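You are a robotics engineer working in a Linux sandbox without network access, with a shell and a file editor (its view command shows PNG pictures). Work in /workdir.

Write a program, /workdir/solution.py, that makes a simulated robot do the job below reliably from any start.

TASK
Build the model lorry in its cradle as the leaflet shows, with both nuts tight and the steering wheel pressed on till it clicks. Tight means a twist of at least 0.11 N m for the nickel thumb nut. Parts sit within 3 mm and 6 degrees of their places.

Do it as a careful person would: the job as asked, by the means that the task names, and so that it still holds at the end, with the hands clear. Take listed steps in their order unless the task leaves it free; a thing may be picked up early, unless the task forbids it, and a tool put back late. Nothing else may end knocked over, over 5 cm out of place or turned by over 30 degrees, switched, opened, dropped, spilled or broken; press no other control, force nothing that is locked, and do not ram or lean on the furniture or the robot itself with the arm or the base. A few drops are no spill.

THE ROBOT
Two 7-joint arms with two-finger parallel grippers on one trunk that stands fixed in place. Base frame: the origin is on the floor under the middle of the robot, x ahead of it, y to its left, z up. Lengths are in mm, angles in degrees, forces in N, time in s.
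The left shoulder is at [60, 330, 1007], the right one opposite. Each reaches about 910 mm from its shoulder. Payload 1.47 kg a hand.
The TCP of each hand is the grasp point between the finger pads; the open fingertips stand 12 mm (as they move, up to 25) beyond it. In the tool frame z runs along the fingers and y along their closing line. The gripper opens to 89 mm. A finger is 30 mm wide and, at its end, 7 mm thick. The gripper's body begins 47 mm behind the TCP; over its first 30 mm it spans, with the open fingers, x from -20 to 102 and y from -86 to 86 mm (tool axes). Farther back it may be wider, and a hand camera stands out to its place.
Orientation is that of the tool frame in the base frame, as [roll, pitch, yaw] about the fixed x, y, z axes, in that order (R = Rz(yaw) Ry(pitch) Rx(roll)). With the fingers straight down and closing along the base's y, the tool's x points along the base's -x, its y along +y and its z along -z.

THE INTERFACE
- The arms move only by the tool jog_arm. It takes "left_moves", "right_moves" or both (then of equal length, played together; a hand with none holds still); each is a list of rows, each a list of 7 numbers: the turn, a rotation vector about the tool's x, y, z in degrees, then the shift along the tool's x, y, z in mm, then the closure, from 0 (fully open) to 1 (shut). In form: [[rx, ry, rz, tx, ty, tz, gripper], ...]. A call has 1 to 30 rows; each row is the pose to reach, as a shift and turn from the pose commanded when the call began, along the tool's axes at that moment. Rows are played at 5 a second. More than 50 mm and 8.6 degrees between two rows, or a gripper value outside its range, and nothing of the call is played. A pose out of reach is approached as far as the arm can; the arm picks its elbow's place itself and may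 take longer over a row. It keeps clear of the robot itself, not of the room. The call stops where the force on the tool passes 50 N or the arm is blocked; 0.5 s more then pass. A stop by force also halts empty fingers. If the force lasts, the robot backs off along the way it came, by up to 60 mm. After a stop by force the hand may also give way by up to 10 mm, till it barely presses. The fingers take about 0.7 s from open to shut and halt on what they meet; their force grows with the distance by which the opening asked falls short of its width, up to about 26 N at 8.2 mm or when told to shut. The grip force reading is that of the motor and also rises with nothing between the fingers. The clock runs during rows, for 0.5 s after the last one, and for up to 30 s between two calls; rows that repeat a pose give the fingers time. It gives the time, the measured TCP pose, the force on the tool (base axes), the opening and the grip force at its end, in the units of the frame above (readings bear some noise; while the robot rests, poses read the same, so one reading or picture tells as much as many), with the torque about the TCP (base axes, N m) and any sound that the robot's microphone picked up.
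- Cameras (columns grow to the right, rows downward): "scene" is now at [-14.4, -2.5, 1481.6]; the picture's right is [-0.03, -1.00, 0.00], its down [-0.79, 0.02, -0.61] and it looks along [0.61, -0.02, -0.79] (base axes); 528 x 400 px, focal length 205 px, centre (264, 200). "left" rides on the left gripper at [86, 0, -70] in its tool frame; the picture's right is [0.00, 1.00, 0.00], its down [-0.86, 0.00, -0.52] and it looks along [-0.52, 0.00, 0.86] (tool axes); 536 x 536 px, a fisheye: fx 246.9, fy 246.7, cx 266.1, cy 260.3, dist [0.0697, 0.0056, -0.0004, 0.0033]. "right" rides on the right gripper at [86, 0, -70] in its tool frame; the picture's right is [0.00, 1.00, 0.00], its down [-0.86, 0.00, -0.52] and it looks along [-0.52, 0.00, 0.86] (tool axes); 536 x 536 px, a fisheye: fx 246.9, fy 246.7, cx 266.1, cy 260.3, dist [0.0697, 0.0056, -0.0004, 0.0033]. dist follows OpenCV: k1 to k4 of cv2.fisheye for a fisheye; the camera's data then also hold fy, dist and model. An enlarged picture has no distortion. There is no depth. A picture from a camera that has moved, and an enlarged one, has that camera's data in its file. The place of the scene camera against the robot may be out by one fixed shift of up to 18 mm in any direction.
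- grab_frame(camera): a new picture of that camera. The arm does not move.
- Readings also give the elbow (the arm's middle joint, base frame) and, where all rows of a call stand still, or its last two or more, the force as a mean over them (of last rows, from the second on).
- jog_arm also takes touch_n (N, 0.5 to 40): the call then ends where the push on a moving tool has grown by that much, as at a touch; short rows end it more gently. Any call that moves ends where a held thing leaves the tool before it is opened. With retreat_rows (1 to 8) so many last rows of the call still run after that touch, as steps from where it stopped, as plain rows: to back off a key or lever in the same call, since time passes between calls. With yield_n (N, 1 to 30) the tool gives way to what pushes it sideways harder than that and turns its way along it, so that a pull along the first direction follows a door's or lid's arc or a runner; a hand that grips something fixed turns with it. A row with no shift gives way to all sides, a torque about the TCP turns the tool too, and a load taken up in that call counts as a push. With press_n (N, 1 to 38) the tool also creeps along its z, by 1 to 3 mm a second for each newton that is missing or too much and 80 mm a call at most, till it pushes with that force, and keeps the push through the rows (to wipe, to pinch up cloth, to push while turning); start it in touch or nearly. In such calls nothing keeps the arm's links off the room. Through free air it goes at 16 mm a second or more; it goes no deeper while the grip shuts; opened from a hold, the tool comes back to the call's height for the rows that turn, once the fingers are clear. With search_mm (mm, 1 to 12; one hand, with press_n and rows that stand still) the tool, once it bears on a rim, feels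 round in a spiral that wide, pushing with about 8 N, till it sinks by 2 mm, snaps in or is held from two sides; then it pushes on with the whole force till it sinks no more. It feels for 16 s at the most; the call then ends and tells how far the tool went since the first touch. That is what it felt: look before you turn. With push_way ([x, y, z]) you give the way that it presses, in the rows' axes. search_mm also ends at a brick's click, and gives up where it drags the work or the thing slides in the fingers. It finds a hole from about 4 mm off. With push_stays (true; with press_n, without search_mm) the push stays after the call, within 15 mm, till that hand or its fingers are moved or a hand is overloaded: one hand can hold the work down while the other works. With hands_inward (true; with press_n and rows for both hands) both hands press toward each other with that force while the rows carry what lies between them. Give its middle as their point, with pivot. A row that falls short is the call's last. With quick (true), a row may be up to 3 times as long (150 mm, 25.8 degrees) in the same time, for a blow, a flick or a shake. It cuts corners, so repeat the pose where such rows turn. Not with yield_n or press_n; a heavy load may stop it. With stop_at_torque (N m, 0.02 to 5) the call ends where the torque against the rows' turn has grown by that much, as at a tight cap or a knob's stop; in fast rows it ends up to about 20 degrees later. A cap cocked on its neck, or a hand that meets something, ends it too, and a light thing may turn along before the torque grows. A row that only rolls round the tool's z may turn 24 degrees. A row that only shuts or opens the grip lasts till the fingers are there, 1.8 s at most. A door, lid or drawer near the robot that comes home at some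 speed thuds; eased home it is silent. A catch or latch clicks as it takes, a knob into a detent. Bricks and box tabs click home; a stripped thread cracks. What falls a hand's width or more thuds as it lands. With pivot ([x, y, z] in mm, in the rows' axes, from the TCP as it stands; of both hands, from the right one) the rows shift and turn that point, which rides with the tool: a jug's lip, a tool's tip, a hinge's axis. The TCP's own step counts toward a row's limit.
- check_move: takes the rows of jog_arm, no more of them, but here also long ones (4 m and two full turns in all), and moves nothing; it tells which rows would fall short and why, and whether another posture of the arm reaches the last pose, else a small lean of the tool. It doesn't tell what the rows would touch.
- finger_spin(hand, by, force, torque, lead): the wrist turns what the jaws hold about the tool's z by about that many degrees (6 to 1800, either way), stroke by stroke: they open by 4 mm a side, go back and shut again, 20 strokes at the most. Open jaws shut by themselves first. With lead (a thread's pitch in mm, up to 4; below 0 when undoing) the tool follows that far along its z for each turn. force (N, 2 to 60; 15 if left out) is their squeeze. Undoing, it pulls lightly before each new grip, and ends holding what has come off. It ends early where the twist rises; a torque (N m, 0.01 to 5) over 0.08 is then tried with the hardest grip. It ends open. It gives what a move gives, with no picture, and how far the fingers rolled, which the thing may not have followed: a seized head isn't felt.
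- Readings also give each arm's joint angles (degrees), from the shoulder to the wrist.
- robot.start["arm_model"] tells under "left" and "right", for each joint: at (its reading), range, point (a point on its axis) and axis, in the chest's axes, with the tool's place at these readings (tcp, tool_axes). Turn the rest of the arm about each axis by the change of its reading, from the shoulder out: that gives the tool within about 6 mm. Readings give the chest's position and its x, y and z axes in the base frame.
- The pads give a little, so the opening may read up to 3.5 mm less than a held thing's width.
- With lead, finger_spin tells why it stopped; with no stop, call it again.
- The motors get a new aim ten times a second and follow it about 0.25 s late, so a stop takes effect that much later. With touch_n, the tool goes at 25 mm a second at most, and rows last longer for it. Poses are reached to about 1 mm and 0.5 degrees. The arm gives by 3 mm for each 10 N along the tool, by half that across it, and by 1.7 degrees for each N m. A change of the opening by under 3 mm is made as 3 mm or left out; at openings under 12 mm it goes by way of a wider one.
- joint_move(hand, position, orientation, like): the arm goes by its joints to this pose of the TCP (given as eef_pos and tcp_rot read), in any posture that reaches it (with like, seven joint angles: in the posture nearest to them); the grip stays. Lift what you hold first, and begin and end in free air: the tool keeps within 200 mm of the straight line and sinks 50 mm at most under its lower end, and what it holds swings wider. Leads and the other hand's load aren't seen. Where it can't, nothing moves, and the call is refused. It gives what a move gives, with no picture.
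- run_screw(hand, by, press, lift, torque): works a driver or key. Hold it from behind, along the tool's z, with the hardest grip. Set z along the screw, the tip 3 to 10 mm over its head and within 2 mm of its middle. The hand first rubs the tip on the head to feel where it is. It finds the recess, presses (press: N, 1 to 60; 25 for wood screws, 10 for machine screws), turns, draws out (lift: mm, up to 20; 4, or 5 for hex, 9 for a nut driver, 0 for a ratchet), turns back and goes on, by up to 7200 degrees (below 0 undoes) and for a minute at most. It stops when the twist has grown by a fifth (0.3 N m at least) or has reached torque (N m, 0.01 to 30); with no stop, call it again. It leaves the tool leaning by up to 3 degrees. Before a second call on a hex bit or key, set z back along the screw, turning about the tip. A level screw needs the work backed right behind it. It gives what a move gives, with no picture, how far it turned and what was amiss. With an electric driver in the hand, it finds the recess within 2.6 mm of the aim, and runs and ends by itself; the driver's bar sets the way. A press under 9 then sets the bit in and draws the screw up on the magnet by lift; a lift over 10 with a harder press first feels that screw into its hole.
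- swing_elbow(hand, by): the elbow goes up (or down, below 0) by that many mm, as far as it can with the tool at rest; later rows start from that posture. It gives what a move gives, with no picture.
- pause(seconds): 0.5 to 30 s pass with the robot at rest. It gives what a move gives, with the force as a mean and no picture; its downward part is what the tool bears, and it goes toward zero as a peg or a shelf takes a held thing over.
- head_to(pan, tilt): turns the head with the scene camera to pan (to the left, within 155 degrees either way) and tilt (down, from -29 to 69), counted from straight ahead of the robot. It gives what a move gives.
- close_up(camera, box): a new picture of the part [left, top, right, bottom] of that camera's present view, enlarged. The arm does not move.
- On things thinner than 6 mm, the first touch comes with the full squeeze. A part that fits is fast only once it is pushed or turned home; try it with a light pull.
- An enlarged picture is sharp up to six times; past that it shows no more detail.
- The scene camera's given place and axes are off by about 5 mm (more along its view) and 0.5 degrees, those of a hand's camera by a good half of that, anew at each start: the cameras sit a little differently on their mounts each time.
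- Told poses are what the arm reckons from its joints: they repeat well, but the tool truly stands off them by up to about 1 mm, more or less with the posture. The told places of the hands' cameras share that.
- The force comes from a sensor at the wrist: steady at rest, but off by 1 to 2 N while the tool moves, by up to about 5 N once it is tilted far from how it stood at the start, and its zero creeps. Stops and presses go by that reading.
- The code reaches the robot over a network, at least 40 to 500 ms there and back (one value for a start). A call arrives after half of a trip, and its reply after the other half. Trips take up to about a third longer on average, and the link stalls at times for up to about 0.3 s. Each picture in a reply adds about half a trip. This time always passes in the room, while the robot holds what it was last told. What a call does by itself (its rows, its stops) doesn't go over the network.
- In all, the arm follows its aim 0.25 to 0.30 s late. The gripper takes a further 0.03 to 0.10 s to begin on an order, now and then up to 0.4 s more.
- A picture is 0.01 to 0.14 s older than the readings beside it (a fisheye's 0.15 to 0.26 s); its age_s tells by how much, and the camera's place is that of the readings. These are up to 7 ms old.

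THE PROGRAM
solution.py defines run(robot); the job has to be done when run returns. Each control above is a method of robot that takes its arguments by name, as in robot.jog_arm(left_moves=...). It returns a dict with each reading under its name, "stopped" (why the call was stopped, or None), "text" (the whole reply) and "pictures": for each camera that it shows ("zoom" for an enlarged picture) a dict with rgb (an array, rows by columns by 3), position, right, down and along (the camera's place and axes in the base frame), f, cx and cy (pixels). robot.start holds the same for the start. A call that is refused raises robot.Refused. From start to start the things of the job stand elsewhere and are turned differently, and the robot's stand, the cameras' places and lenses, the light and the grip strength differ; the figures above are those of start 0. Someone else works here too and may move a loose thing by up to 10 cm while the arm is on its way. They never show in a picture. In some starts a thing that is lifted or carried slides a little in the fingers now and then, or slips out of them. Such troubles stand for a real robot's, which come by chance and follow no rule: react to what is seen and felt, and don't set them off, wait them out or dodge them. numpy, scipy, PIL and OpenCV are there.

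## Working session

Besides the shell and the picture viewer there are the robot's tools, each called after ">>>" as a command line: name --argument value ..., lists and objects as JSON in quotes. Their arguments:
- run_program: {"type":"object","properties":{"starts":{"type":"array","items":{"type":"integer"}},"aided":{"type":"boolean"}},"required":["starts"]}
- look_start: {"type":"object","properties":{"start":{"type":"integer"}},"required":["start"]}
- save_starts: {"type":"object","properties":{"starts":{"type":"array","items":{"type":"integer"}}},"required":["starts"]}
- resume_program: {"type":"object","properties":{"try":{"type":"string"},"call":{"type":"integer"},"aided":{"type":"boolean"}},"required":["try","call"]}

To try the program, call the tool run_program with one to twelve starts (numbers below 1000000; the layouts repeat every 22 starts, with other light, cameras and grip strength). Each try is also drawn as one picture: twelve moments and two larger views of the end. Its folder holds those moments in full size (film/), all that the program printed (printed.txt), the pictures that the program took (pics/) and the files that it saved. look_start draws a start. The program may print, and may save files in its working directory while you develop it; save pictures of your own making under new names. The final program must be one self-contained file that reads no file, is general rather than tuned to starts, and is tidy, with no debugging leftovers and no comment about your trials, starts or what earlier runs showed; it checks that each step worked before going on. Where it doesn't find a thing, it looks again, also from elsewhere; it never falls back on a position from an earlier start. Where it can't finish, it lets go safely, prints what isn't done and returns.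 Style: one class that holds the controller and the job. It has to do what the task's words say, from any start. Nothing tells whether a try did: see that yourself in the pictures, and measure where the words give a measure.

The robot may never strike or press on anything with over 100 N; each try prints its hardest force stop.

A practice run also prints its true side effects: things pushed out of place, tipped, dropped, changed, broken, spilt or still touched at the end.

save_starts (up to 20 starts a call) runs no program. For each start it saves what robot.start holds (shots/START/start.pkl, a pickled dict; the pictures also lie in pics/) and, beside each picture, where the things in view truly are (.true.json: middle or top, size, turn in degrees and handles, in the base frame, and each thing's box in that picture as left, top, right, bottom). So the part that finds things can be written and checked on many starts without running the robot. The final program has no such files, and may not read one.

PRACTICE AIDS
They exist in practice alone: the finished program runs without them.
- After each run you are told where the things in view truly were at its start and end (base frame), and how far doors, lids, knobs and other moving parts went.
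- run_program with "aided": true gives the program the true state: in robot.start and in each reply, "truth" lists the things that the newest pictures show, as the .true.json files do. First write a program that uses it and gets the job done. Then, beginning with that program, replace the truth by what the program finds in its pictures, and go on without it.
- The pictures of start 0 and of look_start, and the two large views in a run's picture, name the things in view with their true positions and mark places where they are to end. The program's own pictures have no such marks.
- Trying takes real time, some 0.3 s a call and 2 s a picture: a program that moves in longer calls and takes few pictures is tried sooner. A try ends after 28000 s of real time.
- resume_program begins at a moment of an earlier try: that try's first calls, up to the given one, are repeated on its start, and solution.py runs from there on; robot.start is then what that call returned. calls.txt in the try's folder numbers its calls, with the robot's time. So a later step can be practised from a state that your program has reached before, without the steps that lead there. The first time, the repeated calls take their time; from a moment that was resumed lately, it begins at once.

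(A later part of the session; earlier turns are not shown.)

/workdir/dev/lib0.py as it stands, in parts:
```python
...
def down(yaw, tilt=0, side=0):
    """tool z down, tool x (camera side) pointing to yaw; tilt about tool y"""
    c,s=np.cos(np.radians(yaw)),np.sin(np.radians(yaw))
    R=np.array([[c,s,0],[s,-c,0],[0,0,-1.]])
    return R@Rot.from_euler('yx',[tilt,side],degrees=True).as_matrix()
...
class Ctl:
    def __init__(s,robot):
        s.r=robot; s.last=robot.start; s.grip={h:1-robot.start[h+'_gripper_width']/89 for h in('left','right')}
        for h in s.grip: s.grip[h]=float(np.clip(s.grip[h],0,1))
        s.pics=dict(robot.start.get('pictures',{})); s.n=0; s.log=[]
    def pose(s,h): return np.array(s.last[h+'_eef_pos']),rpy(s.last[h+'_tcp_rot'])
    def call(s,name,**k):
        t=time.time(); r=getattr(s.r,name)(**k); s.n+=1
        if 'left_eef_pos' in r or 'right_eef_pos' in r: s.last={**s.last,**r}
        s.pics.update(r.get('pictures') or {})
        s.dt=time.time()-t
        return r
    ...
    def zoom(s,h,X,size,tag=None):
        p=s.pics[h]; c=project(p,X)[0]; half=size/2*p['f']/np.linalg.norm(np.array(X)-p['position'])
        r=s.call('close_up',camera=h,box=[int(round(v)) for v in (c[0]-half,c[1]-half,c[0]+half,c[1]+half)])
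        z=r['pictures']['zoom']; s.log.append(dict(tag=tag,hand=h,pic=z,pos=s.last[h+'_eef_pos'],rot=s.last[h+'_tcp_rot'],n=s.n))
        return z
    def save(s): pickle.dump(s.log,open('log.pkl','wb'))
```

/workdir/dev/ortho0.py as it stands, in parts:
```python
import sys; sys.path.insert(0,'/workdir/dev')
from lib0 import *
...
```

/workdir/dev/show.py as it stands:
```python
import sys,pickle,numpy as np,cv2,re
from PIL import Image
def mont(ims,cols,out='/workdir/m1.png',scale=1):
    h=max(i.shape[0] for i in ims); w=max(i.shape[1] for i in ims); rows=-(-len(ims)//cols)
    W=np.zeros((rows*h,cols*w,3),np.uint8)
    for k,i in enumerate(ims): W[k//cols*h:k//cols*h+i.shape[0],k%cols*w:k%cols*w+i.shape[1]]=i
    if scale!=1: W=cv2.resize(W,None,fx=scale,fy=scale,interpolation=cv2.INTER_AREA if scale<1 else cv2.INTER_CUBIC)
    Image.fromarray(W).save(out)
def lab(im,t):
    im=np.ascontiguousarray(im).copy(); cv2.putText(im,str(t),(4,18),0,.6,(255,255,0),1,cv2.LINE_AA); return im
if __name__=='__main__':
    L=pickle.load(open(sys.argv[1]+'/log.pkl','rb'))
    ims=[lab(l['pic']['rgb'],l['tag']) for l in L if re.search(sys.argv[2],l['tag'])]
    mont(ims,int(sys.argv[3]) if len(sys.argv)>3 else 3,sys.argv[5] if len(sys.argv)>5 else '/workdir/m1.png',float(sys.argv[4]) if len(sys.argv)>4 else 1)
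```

View /workdir/m1.png

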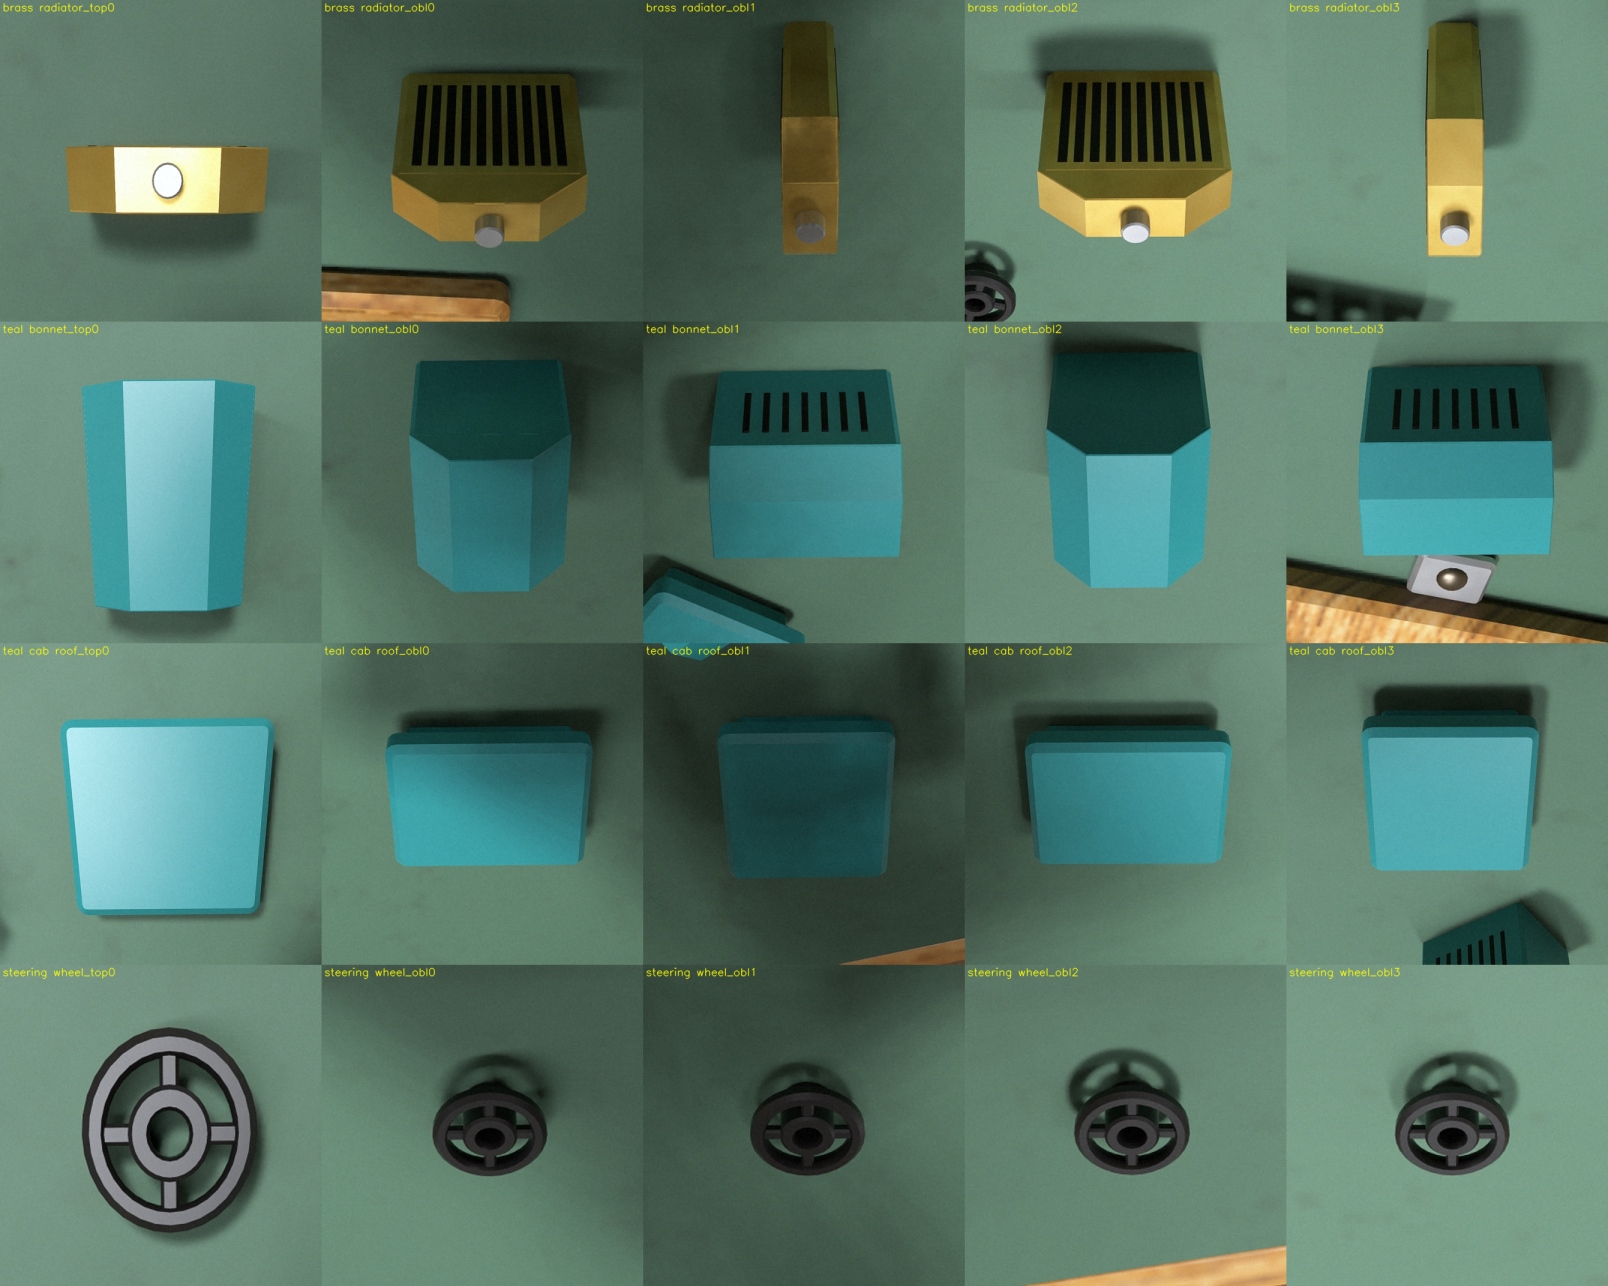

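View /workdir/m2.png

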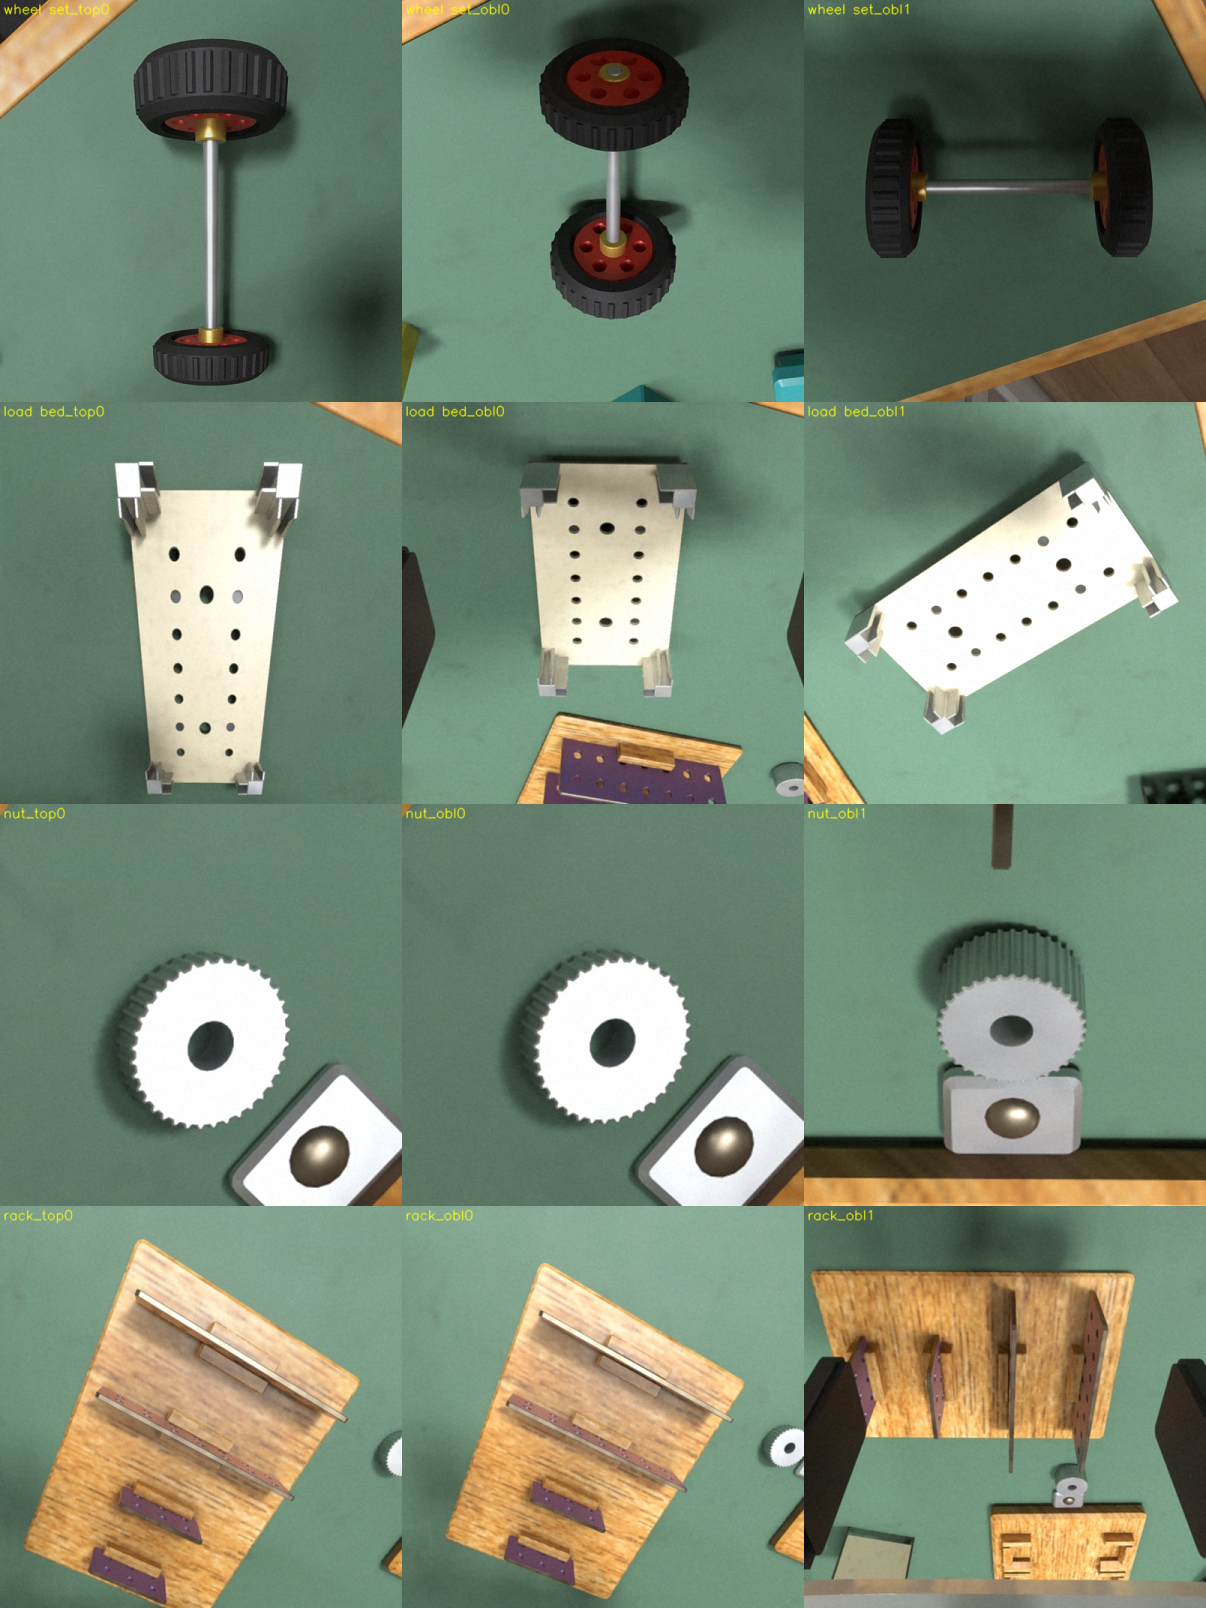

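```bash
cd /workdir; cat > dev/lib1.py <<'EOF'
from lib0 import *
import sys
SH={'left':np.array([60,330.]),'right':np.array([60,-330.])}
def wrap(a): return (a+180)%360-180
def E(yaw): return np.array([np.cos(np.radians(yaw)),np.sin(np.radians(yaw)),0])
class C2(Ctl):
    """tracks the commanded pose"""
    def __init__(s,robot):
        super().__init__(robot); s.cmd={h:s.pose(h) for h in SH}; s.out=open('log.txt','w',buffering=1)
    def p(s,*a): print(*a,file=s.out)
    def phi(s,h,p): d=np.array(p[:2])-SH[h]; return np.degrees(np.arctan2(d[1],d[0]))
    def play(s,h,poses,grip=None,**k):
        if grip is not None: s.grip[h]=grip
        for i in range(0,len(poses),30):
            p0,R0=s.cmd[h]
            rows=[[*map(float,Rot.from_matrix(R0.T@R).as_rotvec(degrees=True)),*map(float,R0.T@(p-p0)),s.grip[h]] for p,R in poses[i:i+30]]
            r=s.call('jog_arm',**{h+'_moves':rows},**k)
            s.cmd[h]=poses[i:i+30][-1]
            if r['stopped']: s.cmd[h]=s.pose(h); break
        p,R=poses[-1]; q,Q=s.pose(h)
        s.p(s.n,h,np.round(q,1),'err',np.round(q-p,1),np.round(Rot.from_matrix(Q@R.T).as_rotvec(degrees=True),1),'w',r.get(h+'_gripper_width'),'F',r.get(h+'_force'),r['stopped'],r.get(h+'_joint angles'),r.get('sound',''))
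        if np.linalg.norm(q-p)>4 or Rot.from_matrix(Q@R.T).magnitude()>.05: s.p('SHORT',r['text'].split('\n')[-3:],list(r.keys())[-6:])
        return r
    def line(s,h,p,R=None,grip=None,step=40,ang=8,hold=0,**k):
        p0,R0=s.cmd[h]; p=np.array(p,float); R=R0 if R is None else R
        rv=Rot.from_matrix(R0.T@R).as_rotvec(); n=int(max(1,np.ceil(np.linalg.norm(p-p0)/step),np.ceil(np.degrees(np.linalg.norm(rv))/ang)))
        poses=[(p0+(p-p0)*i/n,R0@Rot.from_rotvec(rv*i/n).as_matrix()) for i in range(1,n+1)]
        return s.play(h,poses+[poses[-1]]*hold,grip,**k)
    def travel(s,h,p,yaw,z=890,grip=None,tilt=0):
        p0,R0=s.cmd[h]; p=np.array(p,float)
        if p0[2]<z-1: s.line(h,[*p0[:2],z]); p0=s.cmd[h][0]
        y0=np.degrees(np.arctan2(R0[0,1],-R0[1,1])); j7=s.last[h+'_joint angles'][6]
        y0=s.phi(h,p0)+j7+wrap(y0-s.phi(h,p0)-j7); y1=s.phi(h,p)+wrap(yaw-s.phi(h,p))
        if abs(R0[2,2]+1)>1e-3: s.line(h,p0,down(y0))
        q=np.array([*p[:2],max(z,p[2])]); n=int(max(1,np.ceil(abs(y1-y0)/8),np.ceil(np.linalg.norm(q-p0)/40)))
        poses=[(p0+(q-p0)*i/n,down(y0+(y1-y0)*i/n)) for i in range(1,n+1)]
        for i in range(0,n,20): s.play(h,poses[i:i+20],grip)
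        return s.line(h,p,down(yaw,tilt),hold=1)
    def view(s,h,name,X,yaw,size,zt,slope):
        X=np.array(X,float); s.travel(h,np.r_[X[:2],zt]+((zt+70-X[2])*slope-86)*E(yaw),yaw); s.call('grab_frame',camera=h); s.zoom(h,X,size,name)
    def full(s,h,tag):
        s.call('grab_frame',camera=h); s.log.append(dict(tag=tag,hand=h,pic=s.pics[h],pos=s.last[h+'_eef_pos'],rot=s.last[h+'_tcp_rot'],n=s.n,w=s.last[h+'_gripper_width']))
EOF
cat > solution.py <<'EOF'
import sys,os; sys.path.insert(0,'/workdir/dev')
from lib1 import *
def run(robot):
    c=C2(robot)
    c.travel('right',[400,-450,1050],-150)
    h='left'
    # tip height against opening
    c.travel(h,[400,230,790],-100)
    for g in (0,.15,.3,.45,.6,.75,.9,1):
        c.line(h,[400,230,775],grip=g,hold=4)
        r=c.line(h,[400,230,745],step=1.5,touch_n=2); c.p('  text',r['text'].replace('\n',';') if g==0 else '')
        r=c.call('pause',seconds=.5); c.p('TIP',g,r[h+'_gripper_width'],r[h+'_eef_pos'],r[h+'_mean force'])
        c.line(h,c.cmd[h][0]+[0,0,15],step=10,hold=1)
        c.full(h,f'fingers{g}')
    c.grip[h]=0
    # cradle calibration views
    for yaw in (-181,-136,-91,-46,-1,44,89):
        for sl,zt in((0.6,850),(0.2,900)):
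            c.view(h,f'cal{yaw}_{sl}',[478,45,748],yaw,200,zt,sl)
    c.save()
    for yaw in (-181,-91,89):
        for d in (-65,0,65):
            c.view(h,f'chas{yaw}_{d}',np.array([330,-21,760])+d*E(-102),yaw-11,90,815,1.5)
    for yaw in (-109,-199,-64,71):
        c.view(h,f'cab{yaw}',[620,-10,769],yaw,90,850,1.0)
    c.view(h,f'cabtop',[620,-10,769],-109,90,870,0)
    for yaw in (-177,-87,93,-132): c.view(h,f'seat{yaw}',[602,109,753],yaw,50,835,1.0)
    c.view(h,f'seattop',[602,109,753],-87,50,835,0)
    c.save()
    c.travel(h,[400,400,1000],-100)
    h='right'
    for yaw in (-136,-91,-46,-1,44,89,134):
        for sl,zt in((0.6,850),(0.2,900)):
            c.view(h,f'cal{yaw}_{sl}',[478,45,748],yaw,200,zt,sl)
    B=np.array([354,-246,753.])
    for yaw in (-74,16,106,61): c.view(h,f'bed{yaw}',B,yaw,125,810,1.4)
    for d in (-1,1):
        P=B+50*d*E(16)+24*E(106)+[0,0,8]
        c.view(h,f'posttop{d}',P,16,30,810,0); c.view(h,f'postobl{d}',P,-74,35,810,.8); c.view(h,f'postobl2{d}',P,-29 if d>0 else -119,35,810,.8)
    c.view(h,'bedtop',B,106,125,860,0)
    for yaw in (-91,-1,89,44): c.view(h,f'rack{yaw}',[520,-188,755],yaw,150,825,1.0)
    c.view(h,f'racktop',[520,-188,755],-91,150,880,0)
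    c.save()
EOF
```

```text
(no output)
```

>>> run_program --starts '[8]'

```text
start 8: the program crashed; ended at 263 s after 284 calls; force stops 0; side effects: none; picture: runs/006_start8/film.png
truly, at the start (base frame, mm): wheel set middle [326.0, 271.0, 759.0], turned -119.0 degrees; wheel set middle [771.0, 276.0, 759.0], turned 124.0 degrees; wheel set middle [601.0, 199.0, 759.0], turned 95.0 degrees; lorry chassis middle [330.0, -21.0, 767.0], turned -102.0 degrees; brass radiator middle [373.0, 144.0, 757.0], turned 4.0 degrees; teal bonnet middle [469.0, 209.0, 755.0], turned 16.0 degrees; red seat middle [602.0, 109.0, 753.0], turned -87.0 degrees; cream cab middle [620.0, -10.0, 769.0], turned 71.0 degrees; teal cab roof middle [479.0, 290.0, 747.0], turned 162.0 degrees; load bed middle [354.0, -246.0, 753.0], turned -164.0 degrees; side board middle [482.0, -187.0, 758.0], turned -91.0 degrees; side board middle [518.0, -188.0, 758.0], turned -91.0 degrees; end board middle [554.0, -189.0, 758.0], turned -91.0 degrees; end board middle [590.0, -190.0, 758.0], turned -91.0 degrees; steering wheel middle [312.0, 177.0, 744.0], turned 77.0 degrees; nickel thumb nut middle [482.0, -95.0, 745.0], turned 57.0 degrees
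truly, at the end (base frame, mm): wheel set middle [321.0, 268.0, 759.0], turned -107.0 degrees; wheel set middle [771.0, 276.0, 759.0], turned 124.0 degrees; wheel set middle [601.0, 199.0, 759.0], turned 95.0 degrees; lorry chassis middle [330.0, -21.0, 767.0], turned -102.0 degrees; brass radiator middle [373.0, 144.0, 757.0], turned 4.0 degrees; teal bonnet middle [473.0, 206.0, 755.0], turned 12.0 degrees; red seat middle [602.0, 109.0, 753.0], turned -87.0 degrees; cream cab middle [620.0, -10.0, 769.0], turned 71.0 degrees; teal cab roof middle [479.0, 290.0, 747.0], turned 162.0 degrees; load bed middle [354.0, -246.0, 753.0], turned -164.0 degrees; side board middle [482.0, -187.0, 758.0], turned -91.0 degrees; side board middle [518.0, -188.0, 758.0], turned -91.0 degrees; end board middle [554.0, -189.0, 758.0], turned -91.0 degrees; end board middle [590.0, -190.0, 758.0], turned -91.0 degrees; steering wheel middle [312.0, 177.0, 744.0], turned 77.0 degrees; nickel thumb nut middle [482.0, -95.0, 745.0], turned 57.0 degrees
Traceback (most recent call last):
  File "solution.py", line 36, in run
    for yaw in (-74,16,106,61): c.view(h,f'bed{yaw}',B,yaw,125,810,1.4)
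                                ~~~~~~^^^^^^^^^^^^^^^^^^^^^^^^^^^^^^^^^
  File "/workdir/dev/lib1.py", line 40, in view
    X=np.array(X,float); s.travel(h,np.r_[X[:2],zt]+((zt+70-X[2])*slope-86)*E(yaw),yaw); s.call('grab_frame',camera=h); s.zoom(h,X,size,name)
                                                                                                                        ~~~~~~^^^^^^^^^^^^^^^
  File "/workdir/dev/lib0.py", line 45, in zoom
    r=s.call('close_up',camera=h,box=[int(round(v)) for v in (c[0]-half,c[1]-half,c[0]+half,c[1]+half)])
  File "/workdir/dev/lib0.py", line 24, in call
    t=time.time(); r=getattr(s.r,name)(**k); s.n+=1
                     ~~~~~~~~~~~~~~~~~^^^^^
Refused: -345 is not a number from 0 to 536
```

```bash
cd /workdir; f=runs/006_start8/log.txt; grep TIP $f; grep text $f | head -1; sed -n '5,12p' $f | cut -c1-220; grep -B1 SHORT $f | cut -c1-330 | head -12; grep -c SHORT $f; tail -5 $f | cut -c1-330; python3 dev/show.py runs/006_start8 'fingers' 4 0.6
```

```text
TIP 0 88.0 [405.1, 227.6, 781.2] [1.59, -0.78, 5.07]
TIP 0.15 76.9 [399.6, 229.4, 780.3] [0.38, -2.59, 5.56]
TIP 0.3 61.9 [398.4, 232.2, 761.1] [0.16, -0.07, 0.64]
TIP 0.45 48.8 [400.0, 230.1, 763.4] [-0.23, -0.03, 0.4]
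TIP 0.6 36.0 [399.6, 230.0, 764.9] [-0.11, -0.17, 0.42]
TIP 0.75 22.0 [400.0, 230.0, 765.7] [0.05, 0.01, 0.52]
TIP 0.9 7.9 [400.3, 230.0, 765.7] [0.02, -0.24, 0.3]
TIP 1 0.0 [399.3, 230.4, 764.5] [-0.03, -0.33, 0.26]
  text t: 9.9;left_eef_pos: [404.5, 227.5, 780.6];left_tcp_rot: [-179.6, 0.0, -100.2];left_force: [1.1, -0.7, 5.2];left_ft_torque: [0.13, 0.1, 0.0];left_gripper_width: 88.4;left_gripper_force: 0.1;left_joint angles: [25.5, 1.4, -8.9, 152.1, 0.3, 26.2, -83.9];left_elbow: [117.1, 312.1, 1299.0];right_eef_pos: [399.5, -449.9, 1049.8];right_tcp_rot: [-180.0, 0.0, -149.9];right_force: [-0.2, -0.4, -0.2];right_ft_torque: [0.05, -0.04, 0.0];right_gripper_width: 88.7;right_gripper_force: 0.1;right_joint angles: [81.7, -75.3, -50.1, 119.7, -54.6, 114.4, -175.5];right_elbow: [59.9, -608.2, 1113.8];left joints allow a turn about the tool's z of: [90.0, -260.0];chest position: [-0.1, -0.3, 1007.0];chest axes: [[1.0, 0.0, 0.0], [0.0, 1.0, 0.0001], [0.0, -0.0001, 1.0]];head pan, tilt: [-1.5, 56.2];stopped in row 3 (left hand): the force on the tool changed by as much as was asked; the commanded pose now lies on the row's line, as far along as the tool got
5 left [402.6 228.1 779.7] err [ 2.6 -1.9  4.7] [-0.  -0.2 -0.3] w 90.0 F [0.8, -2.0, 7.9] None [25.6, 1.3, -8.9, 152.3, 0.5, 26.2, -84.0] 
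SHORT ['chest position: [-0.2, -0.3, 1007.0]', 'chest axes: [[1.0, 0.0, 0.0001], [0.0, 1.0, 0.0001], [-0.0001, -0.0001, 1.0]]', 'head pan, tilt: [-1.5, 56.2]'] ['right_elbow', "left joints allow a turn about the tool's z
6 left [404.5 227.5 780.6] err [ 4.5 -2.5 35.6] [-0.1 -0.4 -0.2] w 88.4 F [1.1, -0.7, 5.2] stopped in row 3 (left hand): the force on the tool changed by as much as was asked; the commanded pose now lies on the row's lin
SHORT ['chest axes: [[1.0, 0.0, 0.0], [0.0, 1.0, 0.0001], [0.0, -0.0001, 1.0]]', 'head pan, tilt: [-1.5, 56.2]', "stopped in row 3 (left hand): the force on the tool changed by as much as was asked; the commanded pose no
  text t: 9.9;left_eef_pos: [404.5, 227.5, 780.6];left_tcp_rot: [-179.6, 0.0, -100.2];left_force: [1.1, -0.7, 5.2];left_ft_torque: [0.13, 0.1, 0.0];left_gripper_width: 88.4;left_gripper_force: 0.1;left_joint angles: [25.
TIP 0 88.0 [405.1, 227.6, 781.2] [1.59, -0.78, 5.07]
8 left [403.1 228.4 792.9] err [-1.4  0.9 -2.7] [0.  0.1 0. ] w 88.7 F [-0.4, 0.0, -0.2] None [25.4, -1.2, -8.9, 152.1, -0.4, 28.7, -83.5] 
10 left [399.3 227.9 778.6] err [-0.7 -2.1  3.6] [0.1 0.9 0.3] w 78.5 F [-3.0, -5.5, 14.3] None [25.4, 1.4, -8.7, 152.3, 0.8, 26.8, -83.8] 
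5 left [402.6 228.1 779.7] err [ 2.6 -1.9  4.7] [-0.  -0.2 -0.3] w 90.0 F [0.8, -2.0, 7.9] None [25.6, 1.3, -8.9, 152.3, 0.5, 26.2, -84.0] 
SHORT ['chest position: [-0.2, -0.3, 1007.0]', 'chest axes: [[1.0, 0.0, 0.0001], [0.0, 1.0, 0.0001], [-0.0001, -0.0001, 1.0]]', 'head pan, tilt: [-1.5, 56.2]'] ['right_elbow', "left joints allow a turn about the tool's z of", 'chest position', 'chest axes', 'head pan, tilt', 'pictures']
6 left [404.5 227.5 780.6] err [ 4.5 -2.5 35.6] [-0.1 -0.4 -0.2] w 88.4 F [1.1, -0.7, 5.2] stopped in row 3 (left hand): the force on the tool changed by as much as was asked; the commanded pose now lies on the row's line, as far along as the tool got [25.5, 1.4, -8.9, 152.1, 0.3, 26.2, -83.9] 
SHORT ['chest axes: [[1.0, 0.0, 0.0], [0.0, 1.0, 0.0001], [0.0, -0.0001, 1.0]]', 'head pan, tilt: [-1.5, 56.2]', "stopped in row 3 (left hand): the force on the tool changed by as much as was asked; the commanded pose now lies on the row's line, as far along as the tool got"] ["left joints allow a turn about the tool's z of", 'c
--
10 left [399.3 227.9 778.6] err [-0.7 -2.1  3.6] [0.1 0.9 0.3] w 78.5 F [-3.0, -5.5, 14.3] None [25.4, 1.4, -8.7, 152.3, 0.8, 26.8, -83.8] 
SHORT ['chest position: [-0.3, -0.4, 1007.0]', 'chest axes: [[1.0, 0.0, 0.0002], [0.0, 1.0, 0.0002], [-0.0002, -0.0002, 1.0]]', 'head pan, tilt: [-1.5, 56.2]'] ['right_elbow', "left joints allow a turn about the tool's z of", 'chest position', 'chest axes', 'head pan, tilt', 'pictures']
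11 left [400.2 228.5 779.7] err [ 0.2 -1.5 34.7] [0.1 0.6 0.5] w 76.9 F [-0.5, -2.0, 5.0] stopped in row 3 (left hand): the force on the tool changed by as much as was asked; the commanded pose now lies on the row's line, as far along as the tool got [25.3, 1.1, -8.7, 152.5, 0.5, 26.6, -83.5] 
SHORT ['chest axes: [[1.0, 0.0, 0.0001], [0.0, 1.0, 0.0001], [-0.0001, -0.0001, 1.0]]', 'head pan, tilt: [-1.5, 56.2]', "stopped in row 3 (left hand): the force on the tool changed by as much as was asked; the commanded pose now lies on the row's line, as far along as the tool got"] ["left joints allow a turn about the tool's z 
--
16 left [398.5 232.2 761.1] err [-1.5  2.2 16.1] [ 0.  -0.5 -0.6] w 61.9 F [0.2, -0.2, 0.7] stopped in row 10 (left hand): the force on the tool changed by as much as was asked; the commanded pose now lies on the row's line, as far along as the tool got [24.9, 4.3, -8.4, 153.5, 1.4, 22.0, -85.1] 
SHORT ['chest axes: [[1.0, 0.0, 0.0], [0.0, 1.0, 0.0], [0.0, 0.0, 1.0]]', 'head pan, tilt: [-1.5, 56.2]', "stopped in row 10 (left hand): the force on the tool changed by as much as was asked; the commanded pose now lies on the row's line, as far along as the tool got"] ["left joints allow a turn about the tool's z of", 'chest p
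48
SHORT ['chest position: [-0.1, -0.2, 1007.0]', 'chest axes: [[1.0, 0.0, 0.0], [0.0, 1.0, 0.0], [0.0, 0.0, 1.0]]', 'head pan, tilt: [-1.5, 56.2]'] ['right_elbow', "right joints allow a turn about the tool's z of", 'chest position', 'chest axes', 'head pan, tilt', 'pictures']
281 right [481.8  79.8 897.2] err [102.5 414.    7.2] [  0.5  -1.1 -27.3] w 88.7 F [0.1, -0.2, -0.3] None [174.9, -90.5, -69.3, 89.2, -92.0, 110.4, -175.3] 
SHORT ['chest position: [-0.1, -0.2, 1007.0]', 'chest axes: [[1.0, 0.0, 0.0], [0.0, 1.0, 0.0], [0.0, 0.0, 1.0]]', 'head pan, tilt: [-1.5, 56.2]'] ['right hand out of reach, approached as far as the arm can', "right joints allow a turn about the tool's z of", 'chest position', 'chest axes', 'head pan, tilt', 'pictures']
282 right [482.7  80.4 817.7] err [103.4 414.6   7.7] [  0.4  -1.1 -27.3] w 88.7 F [-0.1, -0.4, 0.2] None [171.7, -94.9, -77.3, 93.3, -95.5, 102.5, -175.0] 
SHORT ['chest position: [-0.1, -0.2, 1007.0]', 'chest axes: [[1.0, 0.0, 0.0], [0.0, 1.0, 0.0], [0.0, 0.0, 1.0]]', 'head pan, tilt: [-1.5, 56.2]'] ['right_elbow', "right joints allow a turn about the tool's z of", 'chest position', 'chest axes', 'head pan, tilt', 'pictures']
```

View /workdir/m1.png

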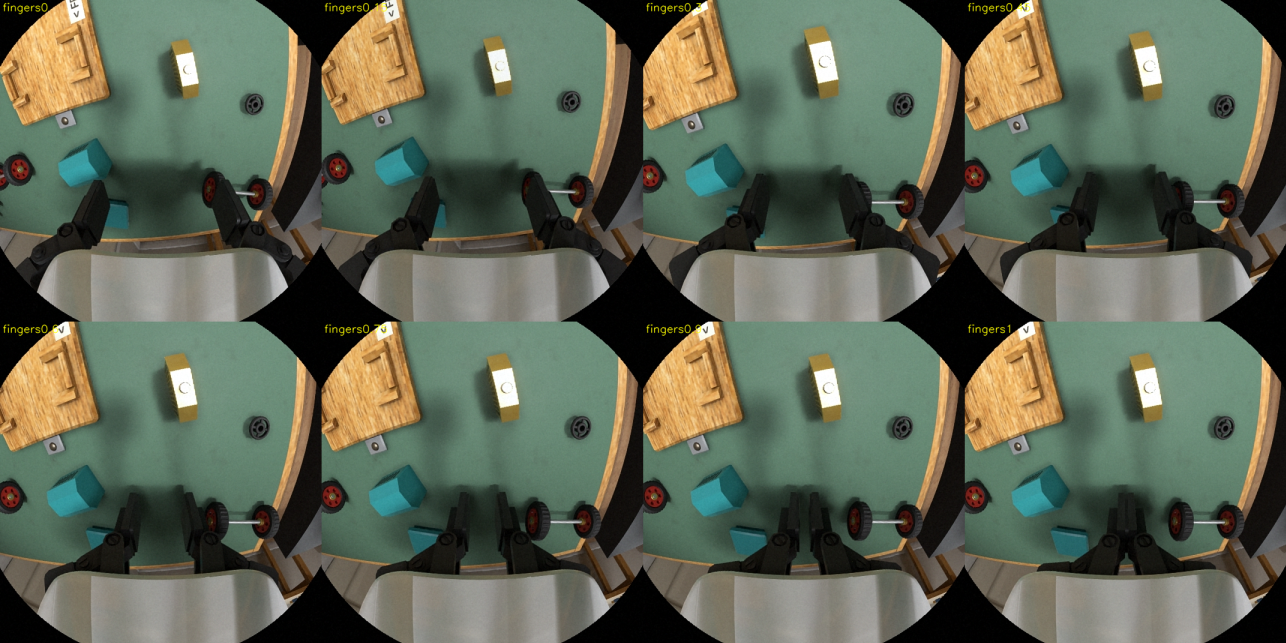

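```bash
cd /workdir; f=runs/006_start8/log.txt; grep ' right ' $f | grep -v SHORT| cut -c1-170 | sed 's/w 88.7 F \[[^]]*\]//' | head -24; echo; grep -v SHORT $f | sed -n '50,62p' | cut -c1-170| sed 's/w 88.7 F \[[^]]*\]//'; python3 dev/show.py runs/006_start8 'cab|seat' 5 0.6
```

```text
1 right [ 399.3 -449.5 1049.8] err [-0.7  0.5 -0.2] [ 0.3 -0.3  0.2]  None [81.5, -75.7, -49.9, 119.9, -54.6, 114.3, -175.5] 
2 right [ 399.6 -449.9 1049.8] err [-0.4  0.1 -0.2] [-0.  -0.   0.1]  None [81.7, -75.3, -50.1, 119.7, -54.6, 114.4, -175.4] 
212 right [465.5  33.9 889.9] err [-0.1  0.8 -0.1] [-0.3  0.3 -0. ]  None [160.9, -60.3, -93.3, 101.0, -61.0, 82.1, -145.2] 
213 right [464.5  33.6 850. ] err [-1.1  0.5  0. ] [-0.1  0.1  0.1]  None [161.0, -62.7, -96.7, 103.7, -64.4, 78.0, -143.8] 
216 right [464.5  32.4 890.1] err [-1.1 -0.7  0.1] [0.  0.  0.1]  None [160.2, -60.1, -93.1, 101.9, -61.1, 81.4, -145.0] 
217 right [507.   74.2 899.7] err [-0.9  0.3 -0.3] [-0.1  0.3  0.1]  None [172.9, -62.2, -98.2, 84.3, -61.2, 85.6, -150.1] 
218 right [506.7  74.1 900.2] err [-1.2  0.2  0.2] [-0.  -0.   0.1]  None [172.7, -62.1, -98.1, 84.7, -61.3, 85.4, -150.0] 
221 right [483.9  39.6 892.1] err [ 6.2 11.8  2.1] [  0.3  -0.  -11.1]  None [165.7, -86.0, -74.4, 95.5, -84.4, 104.8, -175.4] 
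222 right [484.2  39.2 851.7] err [ 6.5 11.4  1.7] [  0.1  -0.  -11.3]  None [164.6, -89.2, -77.5, 97.8, -87.5, 102.1, -174.9] 
225 right [483.8  39.6 892.1] err [ 6.1 11.8  2.1] [  0.2  -0.1 -11.3]  None [165.7, -85.3, -74.9, 95.5, -83.9, 104.4, -175.2] 
226 right [488.1  52.8 894.4] err [  9.4 -33.8  -5.6] [  0.1  -0.  -11.3]  None [169.6, -88.7, -71.5, 92.0, -88.0, 108.3, -175.5] 
227 right [488.2  52.8 894.4] err [  9.5 -33.8  -5.6] [  0.1  -0.  -11.4]  None [169.6, -88.7, -71.6, 92.0, -88.0, 108.2, -175.5] 
230 right [488.2  52.8 894.3] err [-1.7 20.2  4.3] [  0.1   0.  -56.4]  None [169.6, -88.7, -71.6, 92.0, -88.0, 108.2, -175.5] 
231 right [488.   52.7 853.9] err [-1.9 20.1  3.9] [  0.1   0.  -56.4]  None [168.0, -91.3, -75.3, 94.6, -90.1, 104.6, -175.2] 
234 right [487.7  52.7 894. ] err [-2.2 20.1  4. ] [  0.1   0.  -56.4]  None [169.6, -88.8, -71.5, 92.1, -88.0, 108.3, -175.4] 
235 right [489.7  57.8 895.1] err [ 40.6 -17.1  -4.9] [  0.1   0.  -56.9]  None [170.6, -88.4, -71.7, 90.7, -88.1, 108.1, -175.2] 
236 right [489.5  57.8 894.9] err [ 40.4 -17.1  -5.1] [  0.2   0.1 -56.9]  None [170.6, -88.4, -71.7, 90.8, -88.1, 108.1, -175.2] 
239 right [489.6  57.8 895. ] err [-5.6 13.1  5. ] [ 2.000e-01  1.000e-01 -1.019e+02]  None [170.6, -88.4, -71.7, 90.8, -88.1, 108.1, -175.2] 
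240 right [489.3  57.9 854.4] err [-5.9 13.2  4.4] [-3.000e-01 -1.000e-01 -1.019e+02]  None [169.3, -90.9, -75.5, 93.0, -90.0, 104.7, -174.9] 
243 right [489.9  57.2 894.8] err [-5.3 12.5  4.8] [  -0.2    0.  -101.9]  None [170.8, -88.4, -71.7, 90.5, -88.0, 108.4, -175.2] 
244 right [491.1  61.7 895.2] err [54.7 16.  -4.8] [  -0.2    0.  -101.9]  None [171.7, -88.1, -71.9, 89.3, -88.1, 108.3, -175.5] 
245 right [491.1  61.9 895.3] err [54.7 16.2 -4.7] [  -0.2    0.  -101.9]  None [171.7, -88.0, -71.9, 89.3, -88.1, 108.3, -175.5] 
248 right [491.1  61.9 895.2] err [0.7 5.  5.2] [-2.000e-01 -1.000e-01 -1.469e+02]  None [171.7, -88.0, -71.9, 89.3, -88.1, 108.3, -175.5] 
249 right [491.1  61.7 854.9] err [0.7 4.8 4.9] [  -0.2   -0.2 -146.9]  None [170.3, -91.6, -74.6, 91.9, -91.0, 105.5, -175.2] 

52 left [519.4  44.8 900. ] err [-0.2  0.5  0. ] [0.  0.1 0. ]  None [31.5, 17.2, 0.4, 106.3, 0.0, 56.6, -149.2] 
55 left [465.3  32.9 890.6] err [-0.3 -0.2  0.6] [-0.1  0.   0. ]  None [38.0, 11.0, -1.8, 116.6, 0.6, 52.3, -100.2] 
56 left [465.7  33.  850.7] err [ 0.1 -0.1  0.7] [-0.1  0.1 -0.1]  None [40.8, 14.8, -4.9, 118.8, 1.9, 46.5, -101.3] 
59 left [465.4  33.3 890.1] err [-0.2  0.2  0.1] [-0.1  0.  -0.1]  None [40.5, 11.1, -4.6, 116.6, 1.3, 52.3, -100.9] 
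60 left [507.5  73.7 900.1] err [-0.4 -0.2  0.1] [-0.1  0.1 -0.1]  None [35.9, 12.8, -6.6, 112.5, 2.1, 54.9, -107.9] 
61 left [507.6  73.8 900.1] err [-0.3 -0.1  0.1] [-0.1  0.1 -0.1]  None [36.0, 12.7, -6.7, 112.6, 2.0, 54.8, -107.8] 
64 left [477.6  27.8 890.6] err [-0.1 -0.   0.6] [-0.1  0.  -0. ]  None [43.2, 13.4, -7.8, 113.4, 2.3, 53.3, -56.8] 
65 left [478.   27.5 850.8] err [ 0.3 -0.3  0.8] [-0.1  0.  -0.2]  None [42.6, 17.0, -7.2, 115.7, 3.0, 47.4, -57.5] 
68 left [478.1  27.8 891.2] err [ 0.4 -0.   1.2] [-0.1 -0.1 -0.2]  None [42.5, 13.4, -7.1, 113.4, 2.1, 53.2, -56.9] 
69 left [478.5  86.1 900.2] err [-0.2 -0.5  0.2] [-0.2  0.  -0.3]  None [38.8, 7.1, -8.9, 120.1, 1.6, 52.8, -62.3] 
70 left [478.7  86.2 900.3] err [-0.  -0.4  0.3] [-0.1  0.  -0.2]  None [38.8, 7.2, -8.9, 119.9, 1.5, 52.9, -62.2] 
73 left [490.7  32.  890. ] err [ 0.8 -0.6  0. ] [-0.1  0.2  0.2]  None [47.6, 15.2, -14.0, 111.4, 4.7, 54.0, -14.5] 
74 left [490.   32.7 850.6] err [0.1 0.1 0.6] [-0.1  0.2  0. ]  None [46.9, 18.5, -13.2, 113.9, 5.8, 48.3, -15.4] 
```

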